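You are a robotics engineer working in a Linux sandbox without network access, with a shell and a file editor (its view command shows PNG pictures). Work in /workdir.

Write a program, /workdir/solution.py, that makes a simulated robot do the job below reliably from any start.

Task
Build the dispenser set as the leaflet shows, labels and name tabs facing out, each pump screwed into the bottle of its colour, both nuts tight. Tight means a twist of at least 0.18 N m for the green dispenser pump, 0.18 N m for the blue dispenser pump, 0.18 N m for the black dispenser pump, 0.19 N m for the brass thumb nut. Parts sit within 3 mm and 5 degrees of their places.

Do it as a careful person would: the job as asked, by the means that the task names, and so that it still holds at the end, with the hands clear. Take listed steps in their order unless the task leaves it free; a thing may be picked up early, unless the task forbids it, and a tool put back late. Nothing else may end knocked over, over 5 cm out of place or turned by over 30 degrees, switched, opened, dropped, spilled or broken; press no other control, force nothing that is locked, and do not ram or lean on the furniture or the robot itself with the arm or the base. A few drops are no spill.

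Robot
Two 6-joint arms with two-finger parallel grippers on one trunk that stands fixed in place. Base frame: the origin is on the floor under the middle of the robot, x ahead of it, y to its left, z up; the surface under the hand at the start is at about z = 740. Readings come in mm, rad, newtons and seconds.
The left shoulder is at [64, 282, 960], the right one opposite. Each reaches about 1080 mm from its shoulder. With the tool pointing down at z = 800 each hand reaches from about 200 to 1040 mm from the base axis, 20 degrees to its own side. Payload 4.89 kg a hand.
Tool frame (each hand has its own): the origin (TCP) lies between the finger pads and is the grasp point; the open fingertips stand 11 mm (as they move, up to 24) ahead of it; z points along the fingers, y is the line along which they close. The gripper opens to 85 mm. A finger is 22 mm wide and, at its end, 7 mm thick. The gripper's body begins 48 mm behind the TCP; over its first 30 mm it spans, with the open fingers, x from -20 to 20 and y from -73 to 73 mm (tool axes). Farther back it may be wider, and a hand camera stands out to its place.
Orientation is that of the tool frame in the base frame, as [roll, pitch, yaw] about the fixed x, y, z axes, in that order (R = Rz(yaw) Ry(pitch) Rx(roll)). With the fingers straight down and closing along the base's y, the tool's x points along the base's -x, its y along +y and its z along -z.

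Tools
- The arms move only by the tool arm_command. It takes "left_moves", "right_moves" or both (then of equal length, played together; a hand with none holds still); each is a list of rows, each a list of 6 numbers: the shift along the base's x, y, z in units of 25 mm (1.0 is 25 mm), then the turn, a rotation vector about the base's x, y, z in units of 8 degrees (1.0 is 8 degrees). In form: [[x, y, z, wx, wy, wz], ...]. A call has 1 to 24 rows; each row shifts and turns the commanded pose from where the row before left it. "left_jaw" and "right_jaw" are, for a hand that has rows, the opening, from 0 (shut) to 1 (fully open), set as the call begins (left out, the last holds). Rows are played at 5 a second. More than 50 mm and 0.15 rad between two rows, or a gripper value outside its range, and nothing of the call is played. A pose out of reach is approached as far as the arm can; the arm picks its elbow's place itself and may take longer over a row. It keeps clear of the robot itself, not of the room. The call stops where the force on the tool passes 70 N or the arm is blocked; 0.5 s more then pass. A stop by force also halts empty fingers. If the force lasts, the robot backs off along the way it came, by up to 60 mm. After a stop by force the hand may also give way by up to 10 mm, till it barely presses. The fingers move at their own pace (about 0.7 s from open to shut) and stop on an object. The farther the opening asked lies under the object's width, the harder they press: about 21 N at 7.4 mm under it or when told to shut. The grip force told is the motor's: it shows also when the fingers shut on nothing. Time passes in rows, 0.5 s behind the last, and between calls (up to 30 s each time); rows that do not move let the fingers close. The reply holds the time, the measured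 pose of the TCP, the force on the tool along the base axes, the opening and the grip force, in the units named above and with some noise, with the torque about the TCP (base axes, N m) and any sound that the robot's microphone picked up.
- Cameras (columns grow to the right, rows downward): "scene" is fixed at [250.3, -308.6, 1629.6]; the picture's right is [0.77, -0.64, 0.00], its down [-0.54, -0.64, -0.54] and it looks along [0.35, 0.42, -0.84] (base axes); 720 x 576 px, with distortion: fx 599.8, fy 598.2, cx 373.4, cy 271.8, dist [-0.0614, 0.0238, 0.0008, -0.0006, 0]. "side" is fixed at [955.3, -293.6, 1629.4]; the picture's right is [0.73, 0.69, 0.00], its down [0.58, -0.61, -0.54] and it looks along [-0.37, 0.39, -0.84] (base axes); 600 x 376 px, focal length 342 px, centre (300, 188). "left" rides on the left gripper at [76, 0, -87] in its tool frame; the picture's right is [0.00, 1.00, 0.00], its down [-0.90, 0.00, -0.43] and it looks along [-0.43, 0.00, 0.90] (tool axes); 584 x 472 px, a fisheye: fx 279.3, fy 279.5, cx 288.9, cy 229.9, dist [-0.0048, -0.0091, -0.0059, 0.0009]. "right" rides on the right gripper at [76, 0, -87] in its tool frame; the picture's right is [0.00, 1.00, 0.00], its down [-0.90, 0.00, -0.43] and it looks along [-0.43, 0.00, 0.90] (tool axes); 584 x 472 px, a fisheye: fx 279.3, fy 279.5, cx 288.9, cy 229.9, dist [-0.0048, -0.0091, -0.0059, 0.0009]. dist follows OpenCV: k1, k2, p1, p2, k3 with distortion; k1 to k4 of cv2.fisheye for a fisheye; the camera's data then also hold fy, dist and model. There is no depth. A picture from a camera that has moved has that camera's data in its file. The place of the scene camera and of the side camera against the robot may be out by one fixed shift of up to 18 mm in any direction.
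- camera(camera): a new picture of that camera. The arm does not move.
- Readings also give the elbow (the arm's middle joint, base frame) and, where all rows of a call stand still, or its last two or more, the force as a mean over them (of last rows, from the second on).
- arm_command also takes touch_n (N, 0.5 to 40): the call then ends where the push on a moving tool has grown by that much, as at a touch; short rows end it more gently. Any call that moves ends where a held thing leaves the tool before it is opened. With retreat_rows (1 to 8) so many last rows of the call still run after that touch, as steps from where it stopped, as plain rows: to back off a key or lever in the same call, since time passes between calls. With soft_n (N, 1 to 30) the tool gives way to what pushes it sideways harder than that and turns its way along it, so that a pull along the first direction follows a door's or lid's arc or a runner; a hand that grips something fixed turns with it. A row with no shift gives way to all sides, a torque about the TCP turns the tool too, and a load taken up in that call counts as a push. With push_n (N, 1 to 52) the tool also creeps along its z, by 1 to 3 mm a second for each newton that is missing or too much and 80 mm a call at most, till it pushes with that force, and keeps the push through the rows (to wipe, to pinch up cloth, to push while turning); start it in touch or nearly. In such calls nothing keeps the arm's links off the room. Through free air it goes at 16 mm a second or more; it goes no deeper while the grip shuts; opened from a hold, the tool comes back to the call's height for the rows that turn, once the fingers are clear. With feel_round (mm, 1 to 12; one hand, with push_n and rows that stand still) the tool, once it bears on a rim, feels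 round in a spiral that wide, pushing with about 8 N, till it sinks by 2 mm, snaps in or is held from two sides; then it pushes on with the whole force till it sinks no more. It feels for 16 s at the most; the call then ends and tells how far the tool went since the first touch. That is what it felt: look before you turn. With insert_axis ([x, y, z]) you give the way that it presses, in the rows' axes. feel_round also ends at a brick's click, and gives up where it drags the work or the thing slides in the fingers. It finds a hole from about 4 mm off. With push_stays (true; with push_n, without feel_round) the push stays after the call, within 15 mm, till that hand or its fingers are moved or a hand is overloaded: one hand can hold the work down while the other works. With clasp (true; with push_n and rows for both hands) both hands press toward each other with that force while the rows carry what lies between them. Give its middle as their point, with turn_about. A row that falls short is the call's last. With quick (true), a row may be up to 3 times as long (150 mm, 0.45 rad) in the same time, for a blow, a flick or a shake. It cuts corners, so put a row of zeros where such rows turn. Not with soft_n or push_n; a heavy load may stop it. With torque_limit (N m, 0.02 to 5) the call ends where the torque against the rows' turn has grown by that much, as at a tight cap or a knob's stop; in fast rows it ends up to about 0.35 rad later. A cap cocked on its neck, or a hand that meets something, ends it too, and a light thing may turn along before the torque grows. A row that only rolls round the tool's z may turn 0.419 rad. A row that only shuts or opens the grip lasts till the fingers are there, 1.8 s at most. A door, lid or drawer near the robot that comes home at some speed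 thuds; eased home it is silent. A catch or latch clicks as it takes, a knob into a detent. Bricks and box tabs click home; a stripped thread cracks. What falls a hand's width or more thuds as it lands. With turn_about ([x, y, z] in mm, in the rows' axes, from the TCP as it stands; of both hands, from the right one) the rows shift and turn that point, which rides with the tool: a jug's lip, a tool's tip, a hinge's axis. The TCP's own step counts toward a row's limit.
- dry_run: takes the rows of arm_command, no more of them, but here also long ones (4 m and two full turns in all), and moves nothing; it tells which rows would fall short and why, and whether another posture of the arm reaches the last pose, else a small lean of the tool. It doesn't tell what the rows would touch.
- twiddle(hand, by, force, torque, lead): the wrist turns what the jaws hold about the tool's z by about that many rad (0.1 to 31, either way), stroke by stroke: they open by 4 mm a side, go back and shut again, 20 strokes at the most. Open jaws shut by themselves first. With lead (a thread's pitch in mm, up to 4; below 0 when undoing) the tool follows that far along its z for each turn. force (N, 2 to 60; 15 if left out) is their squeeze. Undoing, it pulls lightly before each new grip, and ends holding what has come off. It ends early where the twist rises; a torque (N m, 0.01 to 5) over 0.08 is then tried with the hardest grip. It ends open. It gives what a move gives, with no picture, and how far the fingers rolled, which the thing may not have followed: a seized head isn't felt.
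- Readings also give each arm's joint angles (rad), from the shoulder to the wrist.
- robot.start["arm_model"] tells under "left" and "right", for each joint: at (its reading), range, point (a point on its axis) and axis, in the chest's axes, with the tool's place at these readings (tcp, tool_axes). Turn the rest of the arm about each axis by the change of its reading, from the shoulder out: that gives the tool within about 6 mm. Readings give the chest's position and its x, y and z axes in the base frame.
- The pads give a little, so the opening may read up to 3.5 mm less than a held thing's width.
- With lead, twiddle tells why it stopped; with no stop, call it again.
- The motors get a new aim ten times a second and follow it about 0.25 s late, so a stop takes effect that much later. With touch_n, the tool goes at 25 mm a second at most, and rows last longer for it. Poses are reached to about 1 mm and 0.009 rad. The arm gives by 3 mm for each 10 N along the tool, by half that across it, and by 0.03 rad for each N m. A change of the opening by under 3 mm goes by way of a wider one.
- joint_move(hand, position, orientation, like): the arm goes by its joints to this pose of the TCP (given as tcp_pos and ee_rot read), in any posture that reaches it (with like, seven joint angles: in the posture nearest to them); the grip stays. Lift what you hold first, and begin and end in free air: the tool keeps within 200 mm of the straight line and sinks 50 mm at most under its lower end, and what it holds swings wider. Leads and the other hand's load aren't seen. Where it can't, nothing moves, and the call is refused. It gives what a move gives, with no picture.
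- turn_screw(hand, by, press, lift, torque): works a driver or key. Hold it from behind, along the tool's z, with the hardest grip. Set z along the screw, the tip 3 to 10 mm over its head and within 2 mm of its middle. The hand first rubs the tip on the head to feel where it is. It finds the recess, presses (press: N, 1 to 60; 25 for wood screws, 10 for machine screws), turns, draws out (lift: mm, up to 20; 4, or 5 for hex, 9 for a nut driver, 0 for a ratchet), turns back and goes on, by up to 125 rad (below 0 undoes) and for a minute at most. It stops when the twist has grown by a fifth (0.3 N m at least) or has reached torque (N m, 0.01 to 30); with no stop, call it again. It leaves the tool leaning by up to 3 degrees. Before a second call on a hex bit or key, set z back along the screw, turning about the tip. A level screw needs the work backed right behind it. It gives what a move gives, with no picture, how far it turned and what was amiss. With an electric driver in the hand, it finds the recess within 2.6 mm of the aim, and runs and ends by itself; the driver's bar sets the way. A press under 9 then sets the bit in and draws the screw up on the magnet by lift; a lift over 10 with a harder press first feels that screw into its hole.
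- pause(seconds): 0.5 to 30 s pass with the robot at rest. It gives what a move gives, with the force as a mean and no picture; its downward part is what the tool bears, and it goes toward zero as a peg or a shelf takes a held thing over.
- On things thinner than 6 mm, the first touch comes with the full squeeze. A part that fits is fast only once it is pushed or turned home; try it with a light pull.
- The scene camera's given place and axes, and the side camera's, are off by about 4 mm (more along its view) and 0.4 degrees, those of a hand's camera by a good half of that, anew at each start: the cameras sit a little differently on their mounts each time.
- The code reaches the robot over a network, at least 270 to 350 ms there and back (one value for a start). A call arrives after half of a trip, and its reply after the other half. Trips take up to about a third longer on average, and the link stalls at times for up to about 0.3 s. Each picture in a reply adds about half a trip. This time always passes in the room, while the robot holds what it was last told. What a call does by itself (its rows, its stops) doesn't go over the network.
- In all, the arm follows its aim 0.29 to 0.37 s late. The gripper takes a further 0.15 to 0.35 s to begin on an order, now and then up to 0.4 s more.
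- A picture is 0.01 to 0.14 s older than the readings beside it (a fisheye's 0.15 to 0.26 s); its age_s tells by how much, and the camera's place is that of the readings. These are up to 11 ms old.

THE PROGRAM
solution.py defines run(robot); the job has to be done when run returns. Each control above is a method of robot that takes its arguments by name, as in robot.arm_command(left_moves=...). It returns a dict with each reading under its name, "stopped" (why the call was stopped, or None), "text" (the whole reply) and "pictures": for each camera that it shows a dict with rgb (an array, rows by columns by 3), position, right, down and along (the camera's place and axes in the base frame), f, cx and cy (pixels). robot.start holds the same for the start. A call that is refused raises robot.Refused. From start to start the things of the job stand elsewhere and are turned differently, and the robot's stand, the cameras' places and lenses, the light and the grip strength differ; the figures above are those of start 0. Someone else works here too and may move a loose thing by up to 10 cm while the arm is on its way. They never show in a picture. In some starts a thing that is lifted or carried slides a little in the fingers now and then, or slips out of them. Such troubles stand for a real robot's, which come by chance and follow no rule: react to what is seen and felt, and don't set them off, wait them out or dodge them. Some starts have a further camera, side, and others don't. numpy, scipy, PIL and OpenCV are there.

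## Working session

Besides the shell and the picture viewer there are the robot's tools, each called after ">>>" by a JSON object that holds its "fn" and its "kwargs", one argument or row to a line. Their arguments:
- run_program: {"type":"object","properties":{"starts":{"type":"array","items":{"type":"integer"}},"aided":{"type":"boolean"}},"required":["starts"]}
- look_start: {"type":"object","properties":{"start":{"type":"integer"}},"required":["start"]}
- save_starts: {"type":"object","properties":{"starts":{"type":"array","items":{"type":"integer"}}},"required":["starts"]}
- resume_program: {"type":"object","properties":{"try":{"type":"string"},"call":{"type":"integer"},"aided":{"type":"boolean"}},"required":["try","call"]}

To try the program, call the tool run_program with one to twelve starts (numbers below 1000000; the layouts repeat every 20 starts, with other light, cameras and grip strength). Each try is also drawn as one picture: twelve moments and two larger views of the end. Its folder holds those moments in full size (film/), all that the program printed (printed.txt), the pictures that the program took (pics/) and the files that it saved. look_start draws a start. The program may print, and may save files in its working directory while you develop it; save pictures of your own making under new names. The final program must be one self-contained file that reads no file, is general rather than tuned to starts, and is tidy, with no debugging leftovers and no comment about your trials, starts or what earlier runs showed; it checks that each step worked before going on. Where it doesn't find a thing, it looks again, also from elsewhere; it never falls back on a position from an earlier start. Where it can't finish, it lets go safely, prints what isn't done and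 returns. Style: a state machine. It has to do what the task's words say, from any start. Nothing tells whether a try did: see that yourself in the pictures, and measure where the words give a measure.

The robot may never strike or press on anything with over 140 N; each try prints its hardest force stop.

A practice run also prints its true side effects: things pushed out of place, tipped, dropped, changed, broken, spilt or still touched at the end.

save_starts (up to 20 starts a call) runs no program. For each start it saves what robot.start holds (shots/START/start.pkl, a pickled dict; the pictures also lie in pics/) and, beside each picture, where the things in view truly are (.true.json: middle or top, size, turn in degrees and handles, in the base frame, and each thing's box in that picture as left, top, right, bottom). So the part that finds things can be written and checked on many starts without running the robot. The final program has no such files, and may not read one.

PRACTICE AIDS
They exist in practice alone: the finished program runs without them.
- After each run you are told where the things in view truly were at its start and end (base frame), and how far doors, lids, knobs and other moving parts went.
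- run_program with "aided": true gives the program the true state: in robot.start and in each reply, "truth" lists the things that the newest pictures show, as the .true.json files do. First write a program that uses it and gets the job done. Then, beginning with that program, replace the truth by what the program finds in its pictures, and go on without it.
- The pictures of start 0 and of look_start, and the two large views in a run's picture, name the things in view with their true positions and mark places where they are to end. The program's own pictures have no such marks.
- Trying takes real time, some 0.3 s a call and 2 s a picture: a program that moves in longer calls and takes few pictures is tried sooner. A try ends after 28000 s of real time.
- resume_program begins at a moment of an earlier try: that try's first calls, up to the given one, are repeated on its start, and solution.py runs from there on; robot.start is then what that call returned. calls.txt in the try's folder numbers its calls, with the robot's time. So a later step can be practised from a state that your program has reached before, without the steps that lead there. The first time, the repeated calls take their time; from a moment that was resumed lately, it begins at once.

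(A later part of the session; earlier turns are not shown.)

```bash
cd /workdir; cat src/40_parts.py
```

```text
# --------------------------------------------------------------------------
# The parts. A part's frame has its origin under its middle, x along its length and its label on -y.
# --------------------------------------------------------------------------

# pose: the tool in the part's frame; opening: of the fingers on their way there.
Grasp = namedtuple("Grasp", "pose width opening cost")


def pinch(point, depth, yaw, lean, width, opening, cost=0.0):
    """A grasp at a point of the part, with the fingertips going past it by a depth."""
    pose = Pose(point, pointing_down(yaw, lean)).nudged([0, 0, depth - fingertip(width), 0, 0, 0])
    return Grasp(pose, width, opening, cost)


def rolled(grasps, rolls):
    return [grasp._replace(pose=grasp.pose @ level(0, 0, 0, roll)) for grasp in grasps for roll in rolls]


def either_way(grasps):
    """These grasps, with the camera on either side."""
    return rolled(grasps, (0, 180))


def facing(pose, view):
    """The direction from a part to a camera, in the part's frame."""
    return unit(pose.inv().at(view.pose.p))


class Part:
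    """What is known of one part. The subclasses describe each kind:

    solids   its shape
    stand    the shape of what it is stored in
    heights  how high over the table it stands: where it is stored, and elsewhere
    yaws     the turns at which it is searched for
    grain    the step in which it is searched for
    core     a point of it, with its colour showing within a halo of that from any side
    socket   how much of its foot is hidden once it is put in
    grasps   the ways to hold it for putting it in
    rescues  further ways to hold it, for when it has fallen
    spins    the turns about its z that leave it the same
    flips    the axes about which a half turn leaves its edges the same
    sag      how far it can slide down in the fingers and still be held
    entry    how far over where it is set on it is clear of the set
    sunk     how far over where it is set on it has found its way in
    guides   the points of it that have to find their way in
    pitch    the pitch of its thread, which runs over an angle of thread
    turning  the grasp for screwing it, which may be taken at several yaws
    """

    stand = ()
    heights = (0,)
    grain = 4.0
    socket = 0.0
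    sag = 0.0
    spins = (0,)
    flips = (X, Y, Z)
    guides = ((0, 0, 0),)
    pitch, thread = 0.0, 0.0

    def __init__(self, name, colour, base, place):
        self.name, self.colour = name, colour
        self.goal, self.table = base @ level(*place, -90), base.p[2]
        self.pose = None
        self.measured = False
        self.last_seen = None
        self.stored_at = None
        self.in_the_way = False
        self.failed_takes = []
        self.taken = False
        self.seated = False
        self.turned = 0.0
        self.tight = False
        self.finished = False
        self.lift = max(self.entry + 5 + self.sag, 22)
        self.skin = np.vstack([np.r_[solid.block(), skin(solid.block(), 8)] for solid in self.solids])
        self.edges, self.sunken_edges = self.edges_above(0.5), self.edges_above(self.socket)

    @property
    def set_on(self):
        """Where it is let go of: its goal, or the start of its thread."""
        return self.goal.turned(self.thread * Z).shifted(self.pitch * self.thread / 360 * Z)

    def seen_at(self, pose):
        """Keep where it has been seen. Till it is first taken, its stand is with it."""
        self.pose, self.last_seen = pose, pose.at(self.core)
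        if not self.taken and pose.tilt < 3 and abs(pose.p[2] - self.table - self.heights[0]) < 3:
            self.stored_at = pose

    def failures(self, tool):
        """How often it could not be taken with the tool about there."""
        return sum(length(tool.step_to(failed)) < 25 for failed in self.failed_takes)

    def top(self, pose):
        return pose.at(self.skin)[:, 2].max()

    def bottom(self, pose):
        return pose.at(self.skin)[:, 2].min()

    def is_near(self, pose, place):
        """Whether the part is about at a place, whichever way round."""
        return bool(place) and length(pose.at(self.middle) - place.at(self.middle)) < 6

    @property
    def middle(self):
        heights = self.edges.point[:, 2]
        return (heights.min() + heights.max()) / 2 * Z

    def edges_at(self, pose):
        return self.sunken_edges if length(pose.p - self.goal.p) < 6 else self.edges

    def rescues_at(self, pose):
        return self.rescues

    def likely(self, cores, views):
        """Those of the places for its core at which most views show the part's colour."""
        shown = np.array([view.shows(cores, 0.6 * self.grain) for view in views])
        votes = (shown & np.array([view.gaps(cores, self.colour) <= self.halo for view in views])).sum(0)
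        return cores[(votes >= 2) & (votes > 0.4 * shown.sum(0))]

    def evidence(self, pose, views):
        """How much speaks for a pose against its flips."""
        return -pose.tilt

    def right_way_round(self, pose, views, expected):
        """The pose or that flip of it which the views speak for; failing that, the one nearest to what is expected."""
        ways = [pose] + [pose.turned(180 * pose.R @ axis, pose.at(self.middle)) for axis in self.flips]
        return max(ways, key=lambda way: self.evidence(way, views) + 0.03 * np.trace(way.R.T @ expected.R))


class Bottle(Part):
    BAND = (24.8, 19.6)
    solids = (Solid(24.5, 19, (0, 106), 18), Solid(13, 13, (106, 128), 13))
    yaws = (0, 60, 120)
    core, halo = 84 * Z, 22
    grasps = [pinch([0, 0, 82 + abs(lean) / 6], 8, yaw, lean, 38, opening, abs(lean - 2) + (58 - opening))
              for yaw in (0, 180) for lean in range(-48, 49, 12) for opening in (58, 48)]
    rescues = either_way([pinch(z * Z, depth, yaw, lean, width, width + room, abs(z - 66) / 2 + 28 - room - depth)
                          for yaw, width in ((0, 38), (90, 49)) for lean in range(-135, 136, 15)
                          for z in (66, 86, 44, 22) for depth, room in ((8, 20), (8, 10), (1, 10))]
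                         + [pinch(119 * Z, 3, yaw, lean, 24, opening, 98 - opening) for yaw in range(0, 360, 15)
                            for lean, opening in ((90, 38), (90, 30), (60, 30))])
    sag, entry, sunk = 32.0, 33.0, 8.0

    def edges_above(self, z):
        band = oval(*self.BAND, np.arange(0, 360, 7.5))
        return (border(band, 88.3, Z, self.colour) + border(band, 79.8, -Z, self.colour)
                + flanks(band, (81, 84, 87), self.colour))

    def stripe(self):
        """The lower edge of the stripe that heads the label."""
        return border(oval(*self.BAND, np.arange(-135, -44, 7.5)), 74.3, -Z, self.colour)

    def labelled_edges(self):
        """The band and the label's stripe, whose ends tell the bottle's yaw."""
        sides = np.repeat([-1, 1], 8)
        points, normals = oval(*self.BAND, 52.5 * sides - 90)
        heights = np.outer(np.tile(np.linspace(75.4, 76.2, 8), 2), Z)
        ends = Edges(points + heights, Z, np.cross(Z, normals) * sides[:, None], normals, NO_FACE, self.colour)
        return self.edges + self.stripe() + ends

    def evidence(self, pose, views):
        """The label's stripe tells the front, and the glass walls tell which end is the foot."""
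        def share(edges, reach):
            matches = [Match(edges, pose, view, reach) for view in views]
            return sum(match.hits(pose, 0.6 * reach) - 0.2 * match.expected for match in matches)

        walls = flanks(oval(*self.BAND, np.arange(0, 360, 5)), range(6, 50, 4), "glass")
        return share(self.stripe(), 2) + share(walls, 6) if pose.tilt < 135 else -np.inf

    def right_way_round(self, pose, views, expected):
        pose = super().right_way_round(pose, views, expected)
        return Fit(self.labelled_edges(), pose, views, [2, 2, 0, 0, 0, 8], frame=pose).pose


class Bar(Part):
    solids = (Solid(143, 24, (0, 4)),)
    stand = (Solid((-107, -95), 32, (-14, 0)), Solid((95, 107), 32, (-14, 0)), Solid(100, 5, (-14, -10)))
    heights, yaws, grain = (14, 0), range(0, 180, 6), 7.0
    core = 2 * Z
    grasps = [pinch(2 * Z, depth, 0, lean, 48, 64, abs(lean) + 9 - depth)
              for lean in (-15, 0, 15) for depth in (9, 5, 1.5)]
    rescues = [pinch([x, 0, 2], depth, 0, 0, 48, 55, abs(x) - depth) for x in (-20, 0, 20) for depth in (5, 1.5)]
    spins = (0, 180)
    entry, sunk = 23.0, 6.0
    guides = ((POST_Y, 0, 0), (-POST_Y, 0, 0))

    def edges_above(self, z):
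        edges = slab(rectangle(142.8, 23.7, 7), 0, 4, self.colour)
        points, normals = circle(16.8, 23)
        for x in (-POCKET_PITCH, 0, POCKET_PITCH):
            edges += slab((points + x * X, -normals), 0, 4, self.colour)
        return edges

    def likely(self, cores, views):
        """Steel has no colour of its own, so the bar is told by its middle hole."""
        hole = rim(circle(16.8, 12), 2 * Z, self.colour)
        return cores[np.argsort(-contrast(hole, cores, np.eye(3), views, 4))[:150]]


class Nut(Part):
    solids = (Solid(13.5, 13.5, (4, 14), 13.5), Solid(7, 7, (0, 4), 7))
    yaws = (0,)
    core, halo = 10 * Z, 5
    grasps = [pinch(7 * Z, depth - abs(lean) / 14, 0, lean, 27, opening, abs(lean) + (43 - opening))
              for lean in range(-28, 29, 7) for opening, depth in ((43, 4), (34, 1.5))]
    rescues = either_way([pinch([x, 0, z], depth, 0, lean, 27, opening, 43 - opening) for opening in (43, 34)
                          for x, z, depth, lean in ((0, 10, 3, 45), (0, 9, 5, 70), (0, 9, 6, 90), (0, 9, 5, 110),
                                                    (3.5, 2.5, 3, 135), (0, 8, 1, 160), (0, 8, 4, 180))]
                         + [pinch([x, 0, z], 0, 0, lean, 14, 20, 40)
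                            for x, z, lean in ((0, 3.5, 180), (9, -2, 150), (8, -4, 135), (5.5, -6, 120))]
                         + rolled([pinch(7 * Z, -2, 0, 90, 14, 21, 20), pinch(9 * Z, -8.5, 0, 90, 10, 22, 40)], [90]))
    spins = range(0, 360, 10)
    entry, sunk = 10.0, 3.0
    pitch, thread = 1.0, 2160.0
    turning, turning_yaws = pinch(7 * Z, 3.5, 0, 0, 27, 37), range(0, 360, 30)

    def edges_above(self, z):
        return slab(circle(12.8, 36), 3.9, 13.8, self.colour) + flanks(circle(12.8, 72), (6, 9, 12), self.colour)

    def evidence(self, pose, views):
        """Its top is plain. The boss under it shows from below by its shading, and from the side by its colour."""
        face = np.vstack([circle(radius, 24)[0] for radius in np.arange(5.5, 10)])
        plane = face + Z
        signs = []
        for view in views:
            up = facing(pose, view)[2]
            if abs(up) > 0.7:
                grey = sample(view.smooth, view.project(pose.at(face + 14 * (up > 0) * Z))).mean(1) + 1e-3
                shading = (grey - plane @ np.linalg.pinv(plane) @ grey).std() / grey.mean()
                signs.append(np.sign(up) * (1 - shading / 0.07))
            elif abs(up) < 0.45:
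                boss = sample(view.smooth, view.project(pose.at(circle(6.5, 24)[0] + 0.5 * Z)))
                signs.append(is_coloured(boss, self.colour).mean())
        return np.median(signs) if signs else 0


class Pump(Part):
    """Its frame lies under the collar, with x along the nozzle."""

    solids = (Solid(14, 14, (0, 17), 14), Solid(6, 6, (-22, 33), 6), Solid(10, 10, (33, 48), 10),
              Solid((0, 32), 5, (38, 48), 4), Solid(2.5, 2.5, (-108, 0), 2.5))
    stand = (Solid(29, 36, (-115, 0)), Solid(45, 36, (-115, -111)))
    heights, yaws = (115,), range(0, 360, 20)
    core, halo = 8 * Z, 9
    grasps = [pinch(9 * Z, depth, yaw, lean, 28, 41, abs(lean)) for yaw in (0, 180)
              for lean, depth in ((0, 3.5), (-12, 3.5), (12, 3.5), (-22, 3), (22, 3), (-32, 1.5), (32, 1.5))]
    flips = ()
    entry, sunk = 127.0, 5.0
    pitch, thread = 3.0, 536.0
    turning, turning_yaws = pinch(9 * Z, 3.5, 0, 0, 28, 39), (0, 180)

    def edges_above(self, z):
        return (slab(circle(13.6, 36), 1.6, 15.2, self.colour) + flanks(circle(13.6, 72), (4, 8, 12), self.colour)
                + slab(teardrop(8.9, 26.5, 3.1, 2), 43.5, 46.7, self.colour))

    def rescues_at(self, pose):
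        """It may lie on any side, and is taken from the upper one: round its collar, across it, or by its tube."""
        grasps = []
        for yaw in heading(-pose.R[2]) + np.arange(-48, 49, 12):
            grasps += [pinch(9 * Z, depth, yaw, lean, 28, opening, 41 - opening) for opening in (41, 35)
                       for lean, depth in ((0, 3.5), (45, 2.5), (65, 4), (90, 5), (115, 4), (135, 2.5))]
            grasps += rolled([pinch(8.5 * Z, -8, yaw, 90, 16.5, 24, 60)], [90])
            grasps += [pinch(z * Z, 3 - abs(lean - 90) / 15, yaw, lean, 4.5, 9 - z // 8, -z)
                       for z in (-45, -70, -95) for lean in (55, 75, 90, 105, 120, 140)]
        return either_way(grasps)


class Trough(Part):
    solids = (Solid(110, 18, (0, 2.5)), Solid((-110, -107), 18, (0, 16)), Solid((107, 110), 18, (0, 16)),
              Solid(110, (-18, -15), (0, 16)), Solid(110, (15, 18), (0, 16)))
    yaws, grain = range(0, 180, 6), 7.0
    core, halo, socket = 8 * Z, 16, 6.0
    grasps = [pinch([108.6, 0, 12], 3.4, yaw, 18, 3, 20) for yaw in (90, 270)]
    rescues = ([pinch([x, 0, 9], 4, 0, 0, 35.5, 50, abs(x)) for x in (-50, 0, 50)]
               + either_way(pinch([108.6, 6 * side, 13], 0, 90 * side, 45, 3, 20) for side in (-1, 1)))
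    spins = (0, 180)
    entry, sunk = 13.0, 2.5
    guides = ((110, 0, 0), (-110, 0, 0))

    def edges_above(self, z):
        return slab(rectangle(109.7, 17.7, 4), z, 14.9, self.colour)


class Tab(Part):
    solids = (Solid(27, 2.5, (0, 28)),)
    stand = (Solid(36, 20, (-5, 9)),)
    heights, yaws = (5, 0), range(-180, 0, 12)
    core, halo, socket = 19 * Z, 5, 8.5
    grasps = [pinch(20 * Z, depth, 90, lean, 54, 68, abs(lean - 15))
              for lean, depth in ((15, 6), (22, 5), (30, 4), (0, 8))]
    rescues = either_way([pinch([0, side * y, z], depth, 90, side * lean, 54, opening, 68 - opening)
                          for side in (-1, 1) for opening in (68, 60)
                          for y, z, depth, lean in ((0, 20, 6, 15), (-6.9, 13, 1.2, 45), (0, 14, 1.5, 90),
                                                    (-6.9, 15, 1.2, 135), (0, 8, 6, 165))]
                         + rolled([pinch(14 * Z, 1.5, 90, lean, 28, 36, 20) for lean in (-90, 90)], [90])
                         + [pinch([x, 0, z], 0, 0, lean, 5, 16, 30) for x in (-17, 0, 17) for z in (9, 19)
                            for lean in range(0, 360, 45)])
    entry, sunk = 14.0, 3.0

    def edges_above(self, z):
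        return (slab(rectangle(26.6, 2.55, 3), z, 27.3, self.colour)
                + flanks((corners((-26.6, 26.6), (-2.5, 2.5), [0]), None), (13, 16, 19, 22, 25), self.colour))

    def edges_at(self, pose):
        in_its_stand = abs(self.bottom(pose) - self.table - self.heights[0]) < 2
        return self.sunken_edges if in_its_stand and pose.tilt < 20 else super().edges_at(pose)

    def evidence(self, pose, views):
        """The name is lettered across the upper half of its front."""
        rows = pose.at(corners(np.arange(-20, 20, 0.5), [-2.5], (17.5, 19, 20.5)))
        total = 0.0
        for view in views:
            if facing(pose, view)[1] < -0.35:
                grey = sample(view.smooth, view.project(rows)).mean(1).reshape(-1, 3)
                total += min((grey - cv2.blur(grey, (1, 15))).std() / (grey.mean() + 0.05) / 0.035, 3) - 1
        return total


def leaflet_parts(base):
    """All parts with their goals, in the order of the leaflet."""
    row = (("black", -POCKET_PITCH), ("blue", 0), ("green", POCKET_PITCH))
    return ([Bottle(f"{colour} bottle", colour, base, (0, y, 6)) for colour, y in row]
            + [Bar("locking bar", "steel", base, (0, 0, 114))]
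            + [Nut(f"{side} nut", "brass", base, (0, y, 118)) for side, y in (("left", POST_Y), ("right", -POST_Y))]
            + [Pump(f"{colour} pump", colour, base, (0, y, 120)) for colour, y in row]
            + [Trough("drip trough", "black", base, (TROUGH_X, 0, 26))]
            + [Tab(f"{colour} name tab", colour, base, (SLOT_X, y, 22)) for colour, y in row])
```

```bash
cd /workdir; cat src/80_job.py
```

```text
# --------------------------------------------------------------------------
# The job, as a state machine
# --------------------------------------------------------------------------

TIGHT_NM = 0.19
BOTTLE_PLAY = 26.0
OVER_FLAT_PARTS = 36.0
OVER_ALL_PARTS = 195.0
MOST_SETBACKS = 15

# In the base's frame: (point, distance, bearing, slant) of the looks over the bench, and
# (x, y, z, yaw, lean) of the hand for the close looks at the base, which also calibrate the cameras.
SURVEY_LOOKS = {"left": (((-90, 300, 70), 300, 0, 42), ((-250, 240, 70), 300, -135, 40),
                         ((-190, 290, 70), 300, 75, 42), ((-10, 310, 70), 300, 85, 42)),
                "right": (((-80, -370, 0), 340, 20, 15), ((-210, -260, 0), 330, 0, 15),
                          ((-190, 0, 0), 310, 0, 15), ((-60, -280, 60), 280, -70, 25))}
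BASE_LOOKS = ((-30, 60, 230, 35, 10), (-30, 0, 170, 0, 25), (-45, 0, 80, 75, 0), (-45, 0, 80, 0, 0),
              (-45, 0, 80, -75, 0))
SEARCH_SPOTS = ((-200, 0), (-200, 280), (-200, -280), (0, 290), (0, -380), (10, -190), (-50, 0))


class State(enum.Enum):
    SURVEY = enum.auto()
    CHOOSE = enum.auto()
    FIND = enum.auto()
    PICK = enum.auto()
    DRAG = enum.auto()
    PLACE = enum.auto()
    SET_DOWN = enum.auto()
    CHECK = enum.auto()
    SCREW = enum.auto()
    STRAIGHTEN = enum.auto()
    REVIEW = enum.auto()
    RECOVER = enum.auto()
    END = enum.auto()


class Job:
    """Each state is a method of its name, which gives the next state. A setback leads to RECOVER."""

    def __init__(self, robot):
        self.robot = robot
        self.arms = (Arm(robot, "left"), Arm(robot, "right"))
        self.arm = self.arms[1]
        self.bench = None
        self.part = None
        self.transfer = None
        self.hold = None
        self.just_found = None
        self.set_nudged = False
        self.reviewed = False
        self.setbacks = Counter()

    def run(self):
        state = State.SURVEY
        while state is not State.END and self.setbacks[self.part] <= MOST_SETBACKS:
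            try:
                state = self.step(state)
            except (Setback, self.robot.Refused) as trouble:
                print(f"{state.name}: {trouble}".split(";")[0])
                self.setbacks[self.part] += 1
                state = State.RECOVER
        self.finish()

    def step(self, state):
        return getattr(self, state.name.lower())()

    # ---- moving and looking ----

    def use(self, arm):
        """One arm works at a time, while the other waits out of the way."""
        if arm is not self.arm:
            self.travel(self.arm.parking)
            self.arm = arm

    def travel(self, target, opening=None):
        """An empty hand goes over all parts, in case one has been moved."""
        arm, bench = self.arm, self.bench
        hand = np.vstack([hand_balls(round(width)) for width in (arm.opening, opening) if width is not None])
        lowest = max(target.p[2], bench.table + OVER_ALL_PARTS * (length((target.p - arm.aim.p)[:2]) > 60))
        route = bench.route(arm, target, hand, bench.solids(), lowest)
        if opening is not None and route[0].p[2] > arm.aim.p[2] + 5:
            arm.move(route.pop(0))
        arm.move(*route, opening=opening)

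    def look_round(self, point, distance, slant, spread, screens=()):
        """Views of a point from the robot's side, and from that far round it to the left and right."""
        plans = {arm: [self.bench.lookout(arm, point, distance, side * spread, slant, screens) for side in (-1, 0, 1)]
                 for arm in self.arms}
        self.use(min(self.arms, key=lambda arm: sum(conceded for _, conceded in plans[arm]) - 8 * (arm is self.arm)))
        views = []
        for tool, _ in plans[self.arm]:
            if tool:
                self.travel(tool, FULL_OPENING)
                views.append(self.arm.look())
        return views

    def follow_base(self, views):
        """The base stands loose, so see whether it has slid. Gives its motion."""
        bench = self.bench
        fit = Fit(base_edges(5), bench.base, views, [3, 3, 0, 0, 0, 1.5], (8, 5, 3, 2, 2))
        if fit.quality < 0.3:
            fit = sight_base(views, bench.base.p, 110, 20)
        ends = np.outer((-POST_Y, POST_Y), Y)
        if fit and fit.quality > 0.4 and fit.expected > 60:
            if length(fit.pose.at(ends) - bench.base.at(ends)).max() > (0.6 if len(views) > 1 else 2):
                return bench.move_base(fit.pose)
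        return Pose()

    def holding(self, width):
        return self.arm.opening > 1 and -3.6 < self.arm.opening - width < 2

    def let_go(self):
        arm, part = self.arm, self.part
        part.pose, self.hold = arm.pose @ self.hold, None
        part.last_seen = part.pose.at(part.core)
        arm.grip(arm.opening + LETTING_GO)
        self.rise()

    def rise(self):
        """Lift the open hand clear of the part."""
        self.arm.move(self.over(self.arm.aim), speed=80)

    def over(self, tool, gap=22):
        """The pose above a grasp in which the fingers are clear of the part."""
        rise = self.part.top(self.part.pose) + gap - tool.at(fingertip(0) * Z)[2]
        return backed_off(tool, max(rise, gap / 2))

    def reach_down(self, tool):
        """Bring the open fingers down round the part, by feel."""
        arm = self.arm
        if arm.feel(tool.p - arm.aim.at_height(arm.pose.p[2]).p, 4, speed=25) and arm.pose.p[2] > tool.p[2] + 3:
            raise Setback(f"the fingers met something over the {self.part.name}")
        arm.settle(tool, across=0.6, up=1.2)

    def close_on(self, width):
        self.arm.grip(0)
        if not self.holding(width):
            raise Setback(f"the fingers did not close on the {self.part.name}")

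    # ---- SURVEY: find the base, calibrate both hands on it, and find the parts ----

    def survey(self):
        base = self.find_base()
        self.arms[0].move(self.arms[0].parking)
        self.bench, self.arm = Bench(base, self.arms), self.arms[1]
        views, base_views = [], []
        for arm in reversed(self.arms):
            self.use(arm)
            for point, *way in SURVEY_LOOKS[arm.side]:
                self.travel(base @ viewpoint(np.array(point, float), *way), FULL_OPENING)
                views.append(arm.look())
            for x, y, z, yaw, lean in BASE_LOOKS:
                self.travel(base @ Pose([x, y * arm.outward, z], pointing_down(yaw * arm.outward, lean)), 0)
                base_views.append(arm.look())
            arm.calibrate(views + base_views)
        fit = Fit(base_edges(5), base, base_views + views, [10, 10, 10, 0, 0, 5], (8, 6, 4, 3, 2, 2),
                  mounts=[arm.mount for arm in self.arms])
        if fit.quality < 0.75:
            raise Setback("the base could not be measured")
        self.bench = Bench(fit.pose, self.arms)
        self.take_stock(views)
        return State.CHOOSE

    def find_base(self):
        """The base, as seen from where the hands are or else from further to the middle."""
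        views = []
        for x in (None, 560, 740):
            for arm in self.arms:
                if x:
                    arm.move(arm.aim.at_height(1080), Pose([x, 210 * arm.outward, 1080], pointing_down()))
                views.append(arm.look())
            fit = sight_base(views, [720, 0, 740], 260, 8)
            if fit and fit.best_quality > 0.45:
                return fit.pose
        raise Setback("the base is nowhere to be seen")

    def take_stock(self, views):
        bench = self.bench
        for part in bench.parts:
            ground = bench.base.at(corners(*(np.arange(*span, part.grain) for span in WORK_AREA), [0]))
            fits = convincing(standing(bench, part, views, ground))
            sure = [fit.pose for fit in fits if fit.best_quality > 0.65]
            if sure and isinstance(part, Nut):
                part.seen_at(min(sure, key=lambda pose: length(pose.p - part.goal.p)))
            elif fits:
                part.seen_at(fits[0].pose)
            part.measured = bool(sure) and not isinstance(part, Bottle)

    # ---- CHOOSE: the next part in the leaflet's order, unless another needs seeing to first ----

    def choose(self):
        waiting = [part for part in self.bench.parts if not part.finished]
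        if not waiting:
            return State.END if self.reviewed else State.REVIEW
        first = [part for part in waiting if not part.pose] or [part for part in waiting if part.in_the_way]
        if not first and not waiting[0].seated:
            first = [part for part in waiting[1:3] if self.bench.would_be_hemmed_in(part)]
        self.part = (first or waiting)[0]
        return State.CHECK if self.part.seated else State.PICK if self.part.measured else State.FIND

    # ---- FIND: look closely at each place where the part seems to be ----

    def find(self):
        part = self.part
        for guess in self.guesses():
            part.pose = guess
            from_the_side = isinstance(part, (Bottle, Tab)) and guess.tilt < 45
            views = self.look_for_part(guess.at(part.core), 200, 40 if from_the_side else 25, 90)
            part.pose = measure(self.bench, part, views) if len(views) > 1 else None
            if part.pose:
                part.seen_at(part.pose)
                part.measured, part.seated, self.just_found = True, self.sits(part, part.pose), part
                return State.CHOOSE
        self.setbacks[part] += MOST_SETBACKS // 3
        raise Setback(f"the {part.name} is nowhere to be seen")

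    def guesses(self):
        """Where the part is thought to be, then what is seen near its last place, then further off."""
        part, bench = self.part, self.bench
        if part.pose:
            yield part.pose
        spots = [bench.base.at([x, y, 0]) for x, y in SEARCH_SPOTS]
        if part.last_seen is not None:
            last = np.r_[part.last_seen[:2], bench.table]
            spots = [last] + sorted(spots, key=lambda spot: length(spot - last))
        views = []
        for spot in spots:
            views += self.look_for_part(spot + 25 * Z, 290, 35 if isinstance(part, Bottle) else 22, 70)
            if len(views) > 1:
                yield from sightings(bench, part, views, disc(spot, 200, part.grain))

    def look_for_part(self, *where):
        solids, decoys = self.bench.solids(self.part), self.bench.decoys(self.part)
        return [view.heed(solids, decoys) for view in self.look_round(*where, solids)]

    # ---- PICK: look again from just above the part, take it and lift it out ----

    def pick(self):
        part, bench = self.part, self.bench
        its_turn = all(other.finished for other in bench.parts[:bench.parts.index(part)])
        part.in_the_way = False
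        self.transfer = len(part.failed_takes) < 3 and ((its_turn and bench.delivery(part, part.pose))
                                                        or bench.detour(part, part.pose) or bench.extraction(part))
        if not self.transfer:
            return State.DRAG
        arm, grasp, part.pose, target, _, way_in = self.transfer
        part.failed_takes.append(part.pose @ grasp.pose)
        self.use(arm)
        if length(part.pose.at(part.middle) - part.set_on.at(part.middle)) < 15 or way_in.any():
            self.travel(self.over((part.pose @ grasp.pose).shifted(way_in)), grasp.opening)
        else:
            part.pose = self.last_look(grasp)
        tool = part.pose @ grasp.pose
        arm.move(self.over(tool.shifted(way_in), 10), speed=60)
        if way_in.any():
            self.reach_down(tool.shifted(way_in))
        self.reach_down(tool)
        self.close_on(grasp.width)
        self.hold = grasp.pose.inv().shifted(arm.pose.step_to(tool)[:3] * [1, 0, 1])
        part.taken, part.measured, part.failed_takes = True, False, []
        for shift in (way_in, bench.way_out(part, part.pose.shifted(way_in), bench.solids(part))):
            if shift.any():
                arm.feel(shift, 5, speed=25)
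        arm.move(arm.aim.at_height(max(tool.p[2] + part.lift, arm.aim.p[2])), speed=60)
        return State.PLACE if part.is_near(target, part.set_on) else State.SET_DOWN

    def last_look(self, grasp):
        """Go over the part and give its pose as seen from there. A standing bottle's band only shows aslant."""
        part, arm = self.part, self.arm
        over = self.over(part.pose @ grasp.pose)
        if isinstance(part, Bottle) and part.pose.tilt < 3:
            aslant = over.R[2, 0] < 0.05
            self.travel(over if aslant else self.over(Pose(part.pose.p, pointing_down(over.yaw + 180))), grasp.opening)
            fit = Fit(part.edges, part.pose, [arm.look()], [3, 3, 0, 0, 0, 0])
            if fit.quality > 0.3 and length(fit.pose.p - part.pose.p) < 3:
                self.travel(over)
                return part.pose
        else:
            self.travel(over, grasp.opening)
            fit = fit_level(part, part.pose, [arm.look().heed(self.bench.solids(part), ())], (10, 7, 4, 2.5, 2))
            if fit.quality > 0.72 and part.is_near(fit.pose, part.pose):
                return fit.pose
            if self.just_found is part and (fit.expected < 20 or fit.quality > 0.3):
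                return part.pose
        raise Setback(f"the {part.name} is not where it was")

    # ---- DRAG: slide a lying part that can't be taken to where it can ----

    def drag(self):
        part = self.part
        self.setbacks[part] += 1
        part.failed_takes = part.failed_takes[-1:]
        drag = part.top(part.pose) - part.bottom(part.pose) < 60 and next(self.bench.drags(part), None)
        if not drag:
            self.bench.mark_hindrance(part)
            raise Setback(f"no hand can take the {part.name}")
        arm, tool, shift = drag
        self.use(arm)
        self.travel(self.over(tool), 0)
        if not arm.feel(tool.p - 4 * Z - arm.aim.p, 2):
            raise Setback(f"the {part.name} is not where it was")
        arm.play([arm.aim] * 3 + arm.line(arm.aim, arm.aim.shifted(shift), 25), push_n=4, insert_axis=[0, 0, -1])
        part.seen_at(part.pose.shifted(shift))
        part.measured = False
        self.rise()
        return State.FIND

    # ---- PLACE: carry the part to its place in the set, feel it in and let go ----

    def place(self):
        part = self.part
        target = self.follow_base([self.carry()]) @ self.transfer.target
        self.transfer = self.transfer._replace(target=target)
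        if isinstance(part, Pump):
            target = Pose(np.r_[self.bench.partner(part, Bottle).pose.at(84 * Z)[:2], target.p[2]], target.R)
        self.set_nudged = True
        if isinstance(part, Trough):
            self.lay_in(target @ self.hold.inv())
        else:
            self.insert(target @ self.hold.inv())
        self.let_go()
        part.pose, part.seated, part.turned = target, True, 0.0
        return State.CHECK

    def carry(self):
        """Bring the part over its target and see how it sits in the fingers. Gives that view."""
        arm, part, bench, hold = self.arm, self.part, self.bench, self.hold
        solids, sagged = bench.solids(part), hold.shifted(-part.sag * arm.aim.R[2])
        hand = np.vstack([hand_balls(round(arm.opening)), *(balls(way.at(part.skin), 0) for way in (hold, sagged))])
        lowest = arm.aim.p[2] + bench.table + OVER_FLAT_PARTS - part.bottom(arm.aim @ hold)
        target = self.transfer.target.shifted(max(part.lift, 50) * Z) @ hold.inv()
        route = bench.route(arm, target, hand, solids, lowest, lambda tool: bench.hazard(tool.at(hold.p), solids))
        arm.move(*route, speed=150)
        if not self.holding(self.transfer.grasp.width):
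            raise Setback(f"the {part.name} has slipped")
        view = arm.look()
        self.hold = hold_in(view, part, hold)
        if length(hold.step_to(self.hold)[3:]) > 10:
            raise Setback(f"the {part.name} has swung in the fingers")
        return view

    def lower(self, height, force, speed=15):
        """Lower the hand to a height, or till its load touches something. Gives the height it got to."""
        self.arm.feel((height - self.arm.aim.p[2]) * Z, force, speed)
        if not self.holding(self.transfer.grasp.width):
            raise Setback(f"the {self.part.name} has slipped out")
        return self.arm.pose.p[2]

    def insert(self, seat):
        """Lower the hand to its seat. Where the part catches on a rim, lift it and try just beside."""
        part, arm, floor = self.part, self.arm, seat.p[2]
        arm.move(seat.at_height(arm.aim.p[2] - 4), speed=60)
        rim = floor + (14 if isinstance(part, Pump) else part.entry)
        if self.lower(rim, 3, speed=25) > rim + 6:
            raise Setback(f"the {part.name} meets something on its way in")
        untried = disc(np.zeros(3), 2.6, 0.6)
        for attempt in range(12):
            spot = seat.shifted(untried[0]).at_height(arm.aim.p[2] + 4 * (attempt > 0))
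            if attempt:
                arm.move(arm.aim.at_height(spot.p[2]), spot, speed=40)
            arm.settle(spot, self.hold.at(part.guides))
            caught = self.lower(floor - 8, 6) > floor + part.sunk
            tried = (arm.pose.p - seat.p) * [1, 1, 0]
            if caught and attempt % 4 == 0 and not isinstance(part, (Pump, Trough)):
                arm.play([arm.aim] * 3, push_n=8, feel_round=3, insert_axis=[0, 0, -1])
            if arm.pose.p[2] < floor + part.sunk:
                return
            untried = untried[1:][length(untried[1:] - tried) > 1.0]
            if not len(untried):
                break
        raise Setback(f"the {part.name} does not go in")

    def lay_in(self, seat):
        """The trough is held by one end. That end goes in first; drawn to its wall and wagged, the other follows."""
        arm, inward = self.arm, unit(((seat @ self.hold).p - seat.p) * [1, 1, 0])
        self.insert(seat.shifted(1.5 * inward))
        arm.play([arm.aim.shifted(-back * inward).turned(angle * Z)
                  for back, angle in np.repeat([(3, 0), (2, 1.2), (2, -1.2), (2, 0)], 3, axis=0)])

    # ---- SET_DOWN: put the part on a spare spot, to be taken anew from there ----

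    def set_down(self):
        part, target = self.part, self.transfer.target
        self.carry()
        seat = target @ self.hold.inv()
        if isinstance(part, Pump) and part.is_near(target, part.stored_at):
            arrived = self.feed_into_rack(seat)
        else:
            arrived = self.lower(seat.p[2] - 10 - part.sag, 4, speed=25) < seat.p[2] + 12 + part.sag / 2
        if not arrived:
            self.bench.strays += [solid.moved(target) for solid in part.solids]
            raise Setback(f"the {part.name} can't be set down here")
        self.bench.strays.clear()
        self.let_go()
        self.setbacks[part] += 1
        if self.set_nudged:
            self.measure_set()
        return State.FIND

    def feed_into_rack(self, seat):
        """Get the tube of a pump, which may hang askew, into its rack, then its body. Tells whether they went in."""
        arm = self.arm

        def left():
            return arm.pose.p[2] - seat.p[2]

        def probe(start, end):
            arm.move(arm.aim.at_height(start.p[2]), start, speed=60)
            arm.feel(end.at_height(seat.p[2] - 9).p - start.p, 3.5, speed=25)
            return left()

        if not any(probe(seat.shifted(shift), seat) < 45 for shift in disc(117 * Z, 13, 6)):
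            return False
        starts = map(seat.shifted, disc((left() + 6) * Z, 5, 2.5))
        return left() < 9 or any(probe(start, start) < 9 for start in starts)

    # ---- CHECK: see that the part sits in its place ----

    def check(self):
        part = self.part
        seen = self.seen_in_set(part, [self.arm.look()]) if part.thread and not part.tight else None
        if not self.sits(part, seen):
            seen = self.seen_in_set(part, self.look_at_set(part))
        if not self.sits(part, seen):
            later = self.bench.parts[self.bench.parts.index(part) + 1:]
            if not part.turned and (isinstance(part, (Trough, Tab)) or not any(other.seated for other in later)):
                part.pose, part.seated = seen, False
            raise Setback(f"the {part.name} does not sit in its place")
        if isinstance(part, Bottle):
            part.pose = seen
        if part.thread and not part.tight:
            return State.SCREW
        if isinstance(part, Pump):
            return State.STRAIGHTEN
        if isinstance(part, Bar):
            self.measure_set()
        part.finished = True
        return State.CHOOSE

    def look_at_set(self, part):
        if isinstance(part, Bottle):
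            views = self.look_round(part.goal.at([0, 0, 70]), 200, 55, 30)
        else:
            views = self.look_round(part.goal.at(part.core), 200, 35, 45)
        if views:
            self.follow_base(views)
            self.set_nudged = False
        return views

    def seen_in_set(self, part, views):
        """The pose in which the views show a part that has been put in, or None."""
        if not views:
            return None
        fit = fit_free(part, part.pose, views, 0.25)
        if fit.best_quality < 0.4:
            return None
        return part.right_way_round(fit.pose, views, part.pose) if isinstance(part, (Bottle, Tab)) else fit.pose

    def sits(self, part, pose):
        """Whether that is the part's place for now. A bottle's last few degrees are left to STRAIGHTEN."""
        if not pose:
            return False
        place = part.goal if part.tight else part.set_on.shifted(-part.pitch * part.turned / 360 * Z)
        askew = 0 if part.thread else abs(wrap(pose.yaw - place.yaw, 360 / len(part.spins)))
        raised = abs(pose.at(part.guides)[:, 2] - place.p[2]).max()
        leeway = 30 if isinstance(part, Bottle) else 5
        return max(length(pose.p - place.p), raised) < 3 and pose.tilt < 5 and askew < leeway

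    def measure_set(self):
        """See where the base and the bottles are after a nudge: the pumps have to hit their necks."""
        bottles = [part for part in self.bench.parts if isinstance(part, Bottle)]
        views = self.look_at_set(bottles[1])
        for bottle in bottles:
            seen = bottle.seated and self.seen_in_set(bottle, views)
            if self.sits(bottle, seen):
                bottle.pose = seen

    # ---- SCREW: turn a nut or a pump down, stroke by stroke, till it is tight ----

    def screw(self):
        part = self.part
        arm, grasp = self.go_over_thread(), part.turning
        while part.turned < part.thread + 720:
            self.take_thread()
            first = arm.posture(arm.pose).roll
            part.tight = self.stroke()
            angle = first - arm.posture(arm.pose).roll
            part.turned += angle
            height = max(part.pose.p[2] - part.pitch * angle / 360, part.goal.p[2])
            if part.tight and isinstance(part, Pump):
                arm.twist(-BOTTLE_PLAY, step=5, rest=2)
                angle -= BOTTLE_PLAY
            part.pose = part.pose.turned(-angle * Z).at_height(height)
            arm.grip(grasp.opening)
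            if part.tight or isinstance(part, Pump):
                self.rise()
            if part.tight:
                return State.CHECK
        part.turned = 0.0
        raise Setback(f"the {part.name} does not get tight")

    def go_over_thread(self):
        part = self.part
        over = self.over(part.pose @ part.turning.pose)
        self.use(max(self.arms, key=lambda arm: min(arm.posture(over).spare, 30) + (arm is self.arm)))
        self.travel(self.over(self.wound_back()), part.turning.opening)
        return self.arm

    def wound_back(self):
        """The grasp on a threaded part that leaves the wrist the most room to turn it clockwise."""
        part, arm = self.part, self.arm
        tools = [part.pose.turned(yaw * Z) @ part.turning.pose for yaw in part.turning_yaws]
        limit = ROLL_LIMIT - (2 if part.turned < part.thread - 60 else BOTTLE_PLAY + 5)
        return max((tool for tool in tools if arm.posture(tool).roll < limit), key=lambda tool: arm.posture(tool).roll)

    def take_thread(self):
        arm, tool, width = self.arm, self.wound_back(), self.part.turning.width
        arm.twist(arm.posture(arm.aim).roll - arm.posture(tool).roll)
        if arm.pose.p[2] > tool.p[2] + 5:
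            self.reach_down(tool)
        else:
            arm.settle(tool, across=1.3, up=1.0)
        self.close_on(width)

    def stroke(self):
        """Turn the held part as far as the wrist goes, slowly near its seat. Tells whether it got tight."""
        part, arm = self.part, self.arm

        def left():
            return arm.posture(arm.aim).roll + ROLL_LIMIT

        if part.turned == 0:
            arm.play([arm.aim.shifted(-1.2 * Z)])
        end = arm.posture(arm.aim).roll - (part.thread - 70 - part.turned)
        for _ in range(40):
            if left() < 4 or arm.torque > 0.1:
                break
            free = min(arm.posture(arm.aim).roll - end, left())
            if free > 5:
                stop = arm.twist(free, pitch=part.pitch, rest=2, torque_limit=0.15)
            else:
                stop = arm.twist(min(left(), 60), step=3, pitch=part.pitch, rest=2, torque_limit=0.1)
            if stop and left() > 7:
                arm.twist(4, step=2.1, rest=2)
        return self.tighten(left())

    def tighten(self, room):
        """Turn on in small steps till the twist, as a mean of three readings, is well over what is asked.

        Where the fingers slip before that, a smaller margin will do.
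        """
        twists, most = [], 0.0
        for _ in range(int(min(room, 80) / 2)):
            self.arm.twist(2, rest=2)
            twists.append(self.arm.torque)
            most = max(most, sum(twists[-3:]) / 3)
            if most > TIGHT_NM + 0.09:
                return True
        return most > TIGHT_NM + 0.05

    # ---- STRAIGHTEN: a bottle turns along with its pump, so turn its label back to the front ----

    def straighten(self):
        pump = self.part
        bottle = self.bench.partner(pump, Bottle)
        for _ in range(4):
            seen = self.seen_in_set(bottle, self.look_at_set(bottle))
            if not seen:
                break
            bottle.pose = seen
            askew = wrap(seen.yaw - bottle.goal.yaw)
            if abs(askew) < 2.5:
                pump.finished = True
                return State.CHOOSE
            angle = np.clip(askew, -BOTTLE_PLAY, BOTTLE_PLAY)
            arm = self.go_over_thread()
            self.take_thread()
            arm.twist(angle, step=3, rest=2)
            pump.pose = pump.pose.turned(-angle * Z)
            arm.grip(pump.turning.opening)
            self.rise()
        raise Setback(f"the label of the {bottle.name} does not face out")

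    # ---- REVIEW: look the whole set over, and check again what seems amiss ----

    def review(self):
        views = self.look_round(self.bench.base.at([-30, 0, 70]), 250, 45, 35)
        self.reviewed = True
        for part in self.bench.parts:
            seen = self.seen_in_set(part, views)
            if not self.sits(part, seen):
                part.finished = False
            elif isinstance(part, Bottle) and abs(wrap(seen.yaw - part.goal.yaw)) > 3.5:
                self.bench.partner(part, Pump).finished = False
        return State.CHOOSE

    # ---- RECOVER: back off, and try again with a fresh look ----

    def recover(self):
        arm, part = self.arm, self.part
        if not part:
            arm.move(arm.aim.at_height(arm.parking.p[2]), arm.parking)
            return State.SURVEY
        if self.hold and arm.grip(0) > 1:
            return self.keep_load()
        if self.hold:
            part.pose, part.last_seen = None, (arm.pose @ self.hold).at(part.core)
            self.hold, self.set_nudged = None, True
        part.measured = False
        arm.grip(arm.opening + LETTING_GO)
        arm.feel(-45 * arm.aim.R[:, 2], 10, speed=25)
        self.travel(arm.parking)
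        if self.set_nudged:
            self.measure_set()
        return State.CHOOSE

    def keep_load(self):
        """The part is still in the fingers, maybe only just. Have it set down, if there is a spot for it."""
        arm, part, take = self.arm, self.part, self.transfer
        if not self.holding(take.grasp.width):
            self.hold = self.hold.shifted(-part.sag * arm.aim.R[2])
        clear = (take.target @ self.hold.inv()).p[2] + part.lift
        arm.move(arm.aim.at_height(max(clear, arm.aim.p[2] + 5)), speed=40)
        take = take._replace(grasp=take.grasp._replace(pose=self.hold.inv(), width=round(arm.opening)))
        self.transfer = self.bench.into_the_open(part, arm.aim @ self.hold, [take]) or take
        return State.PLACE if part.is_near(self.transfer.target, part.set_on) else State.SET_DOWN

    # ---- the end: empty hands, out of the way, and a word on what is left ----

    def finish(self):
        for deed in (self.put_load_down, self.withdraw) if self.bench else ():
            try:
                deed()
            except (Setback, self.robot.Refused) as trouble:
                print(f"END: {trouble}")
        left = [part.name for part in self.bench.parts if not part.finished] if self.bench else ["everything"]
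        print(f"Not done: {', '.join(left)}." if left else "The dispenser set is built.")

    def put_load_down(self):
        if self.hold and self.recover() is State.SET_DOWN:
            self.set_down()

    def withdraw(self):
        arm = self.arm
        if self.hold:
            arm.feel((self.bench.table - arm.aim.p[2]) * Z, 4, speed=25)
            self.let_go()
        arm.grip(arm.opening + LETTING_GO)
        self.travel(arm.parking)


def run(robot):
    Job(robot).run()
```

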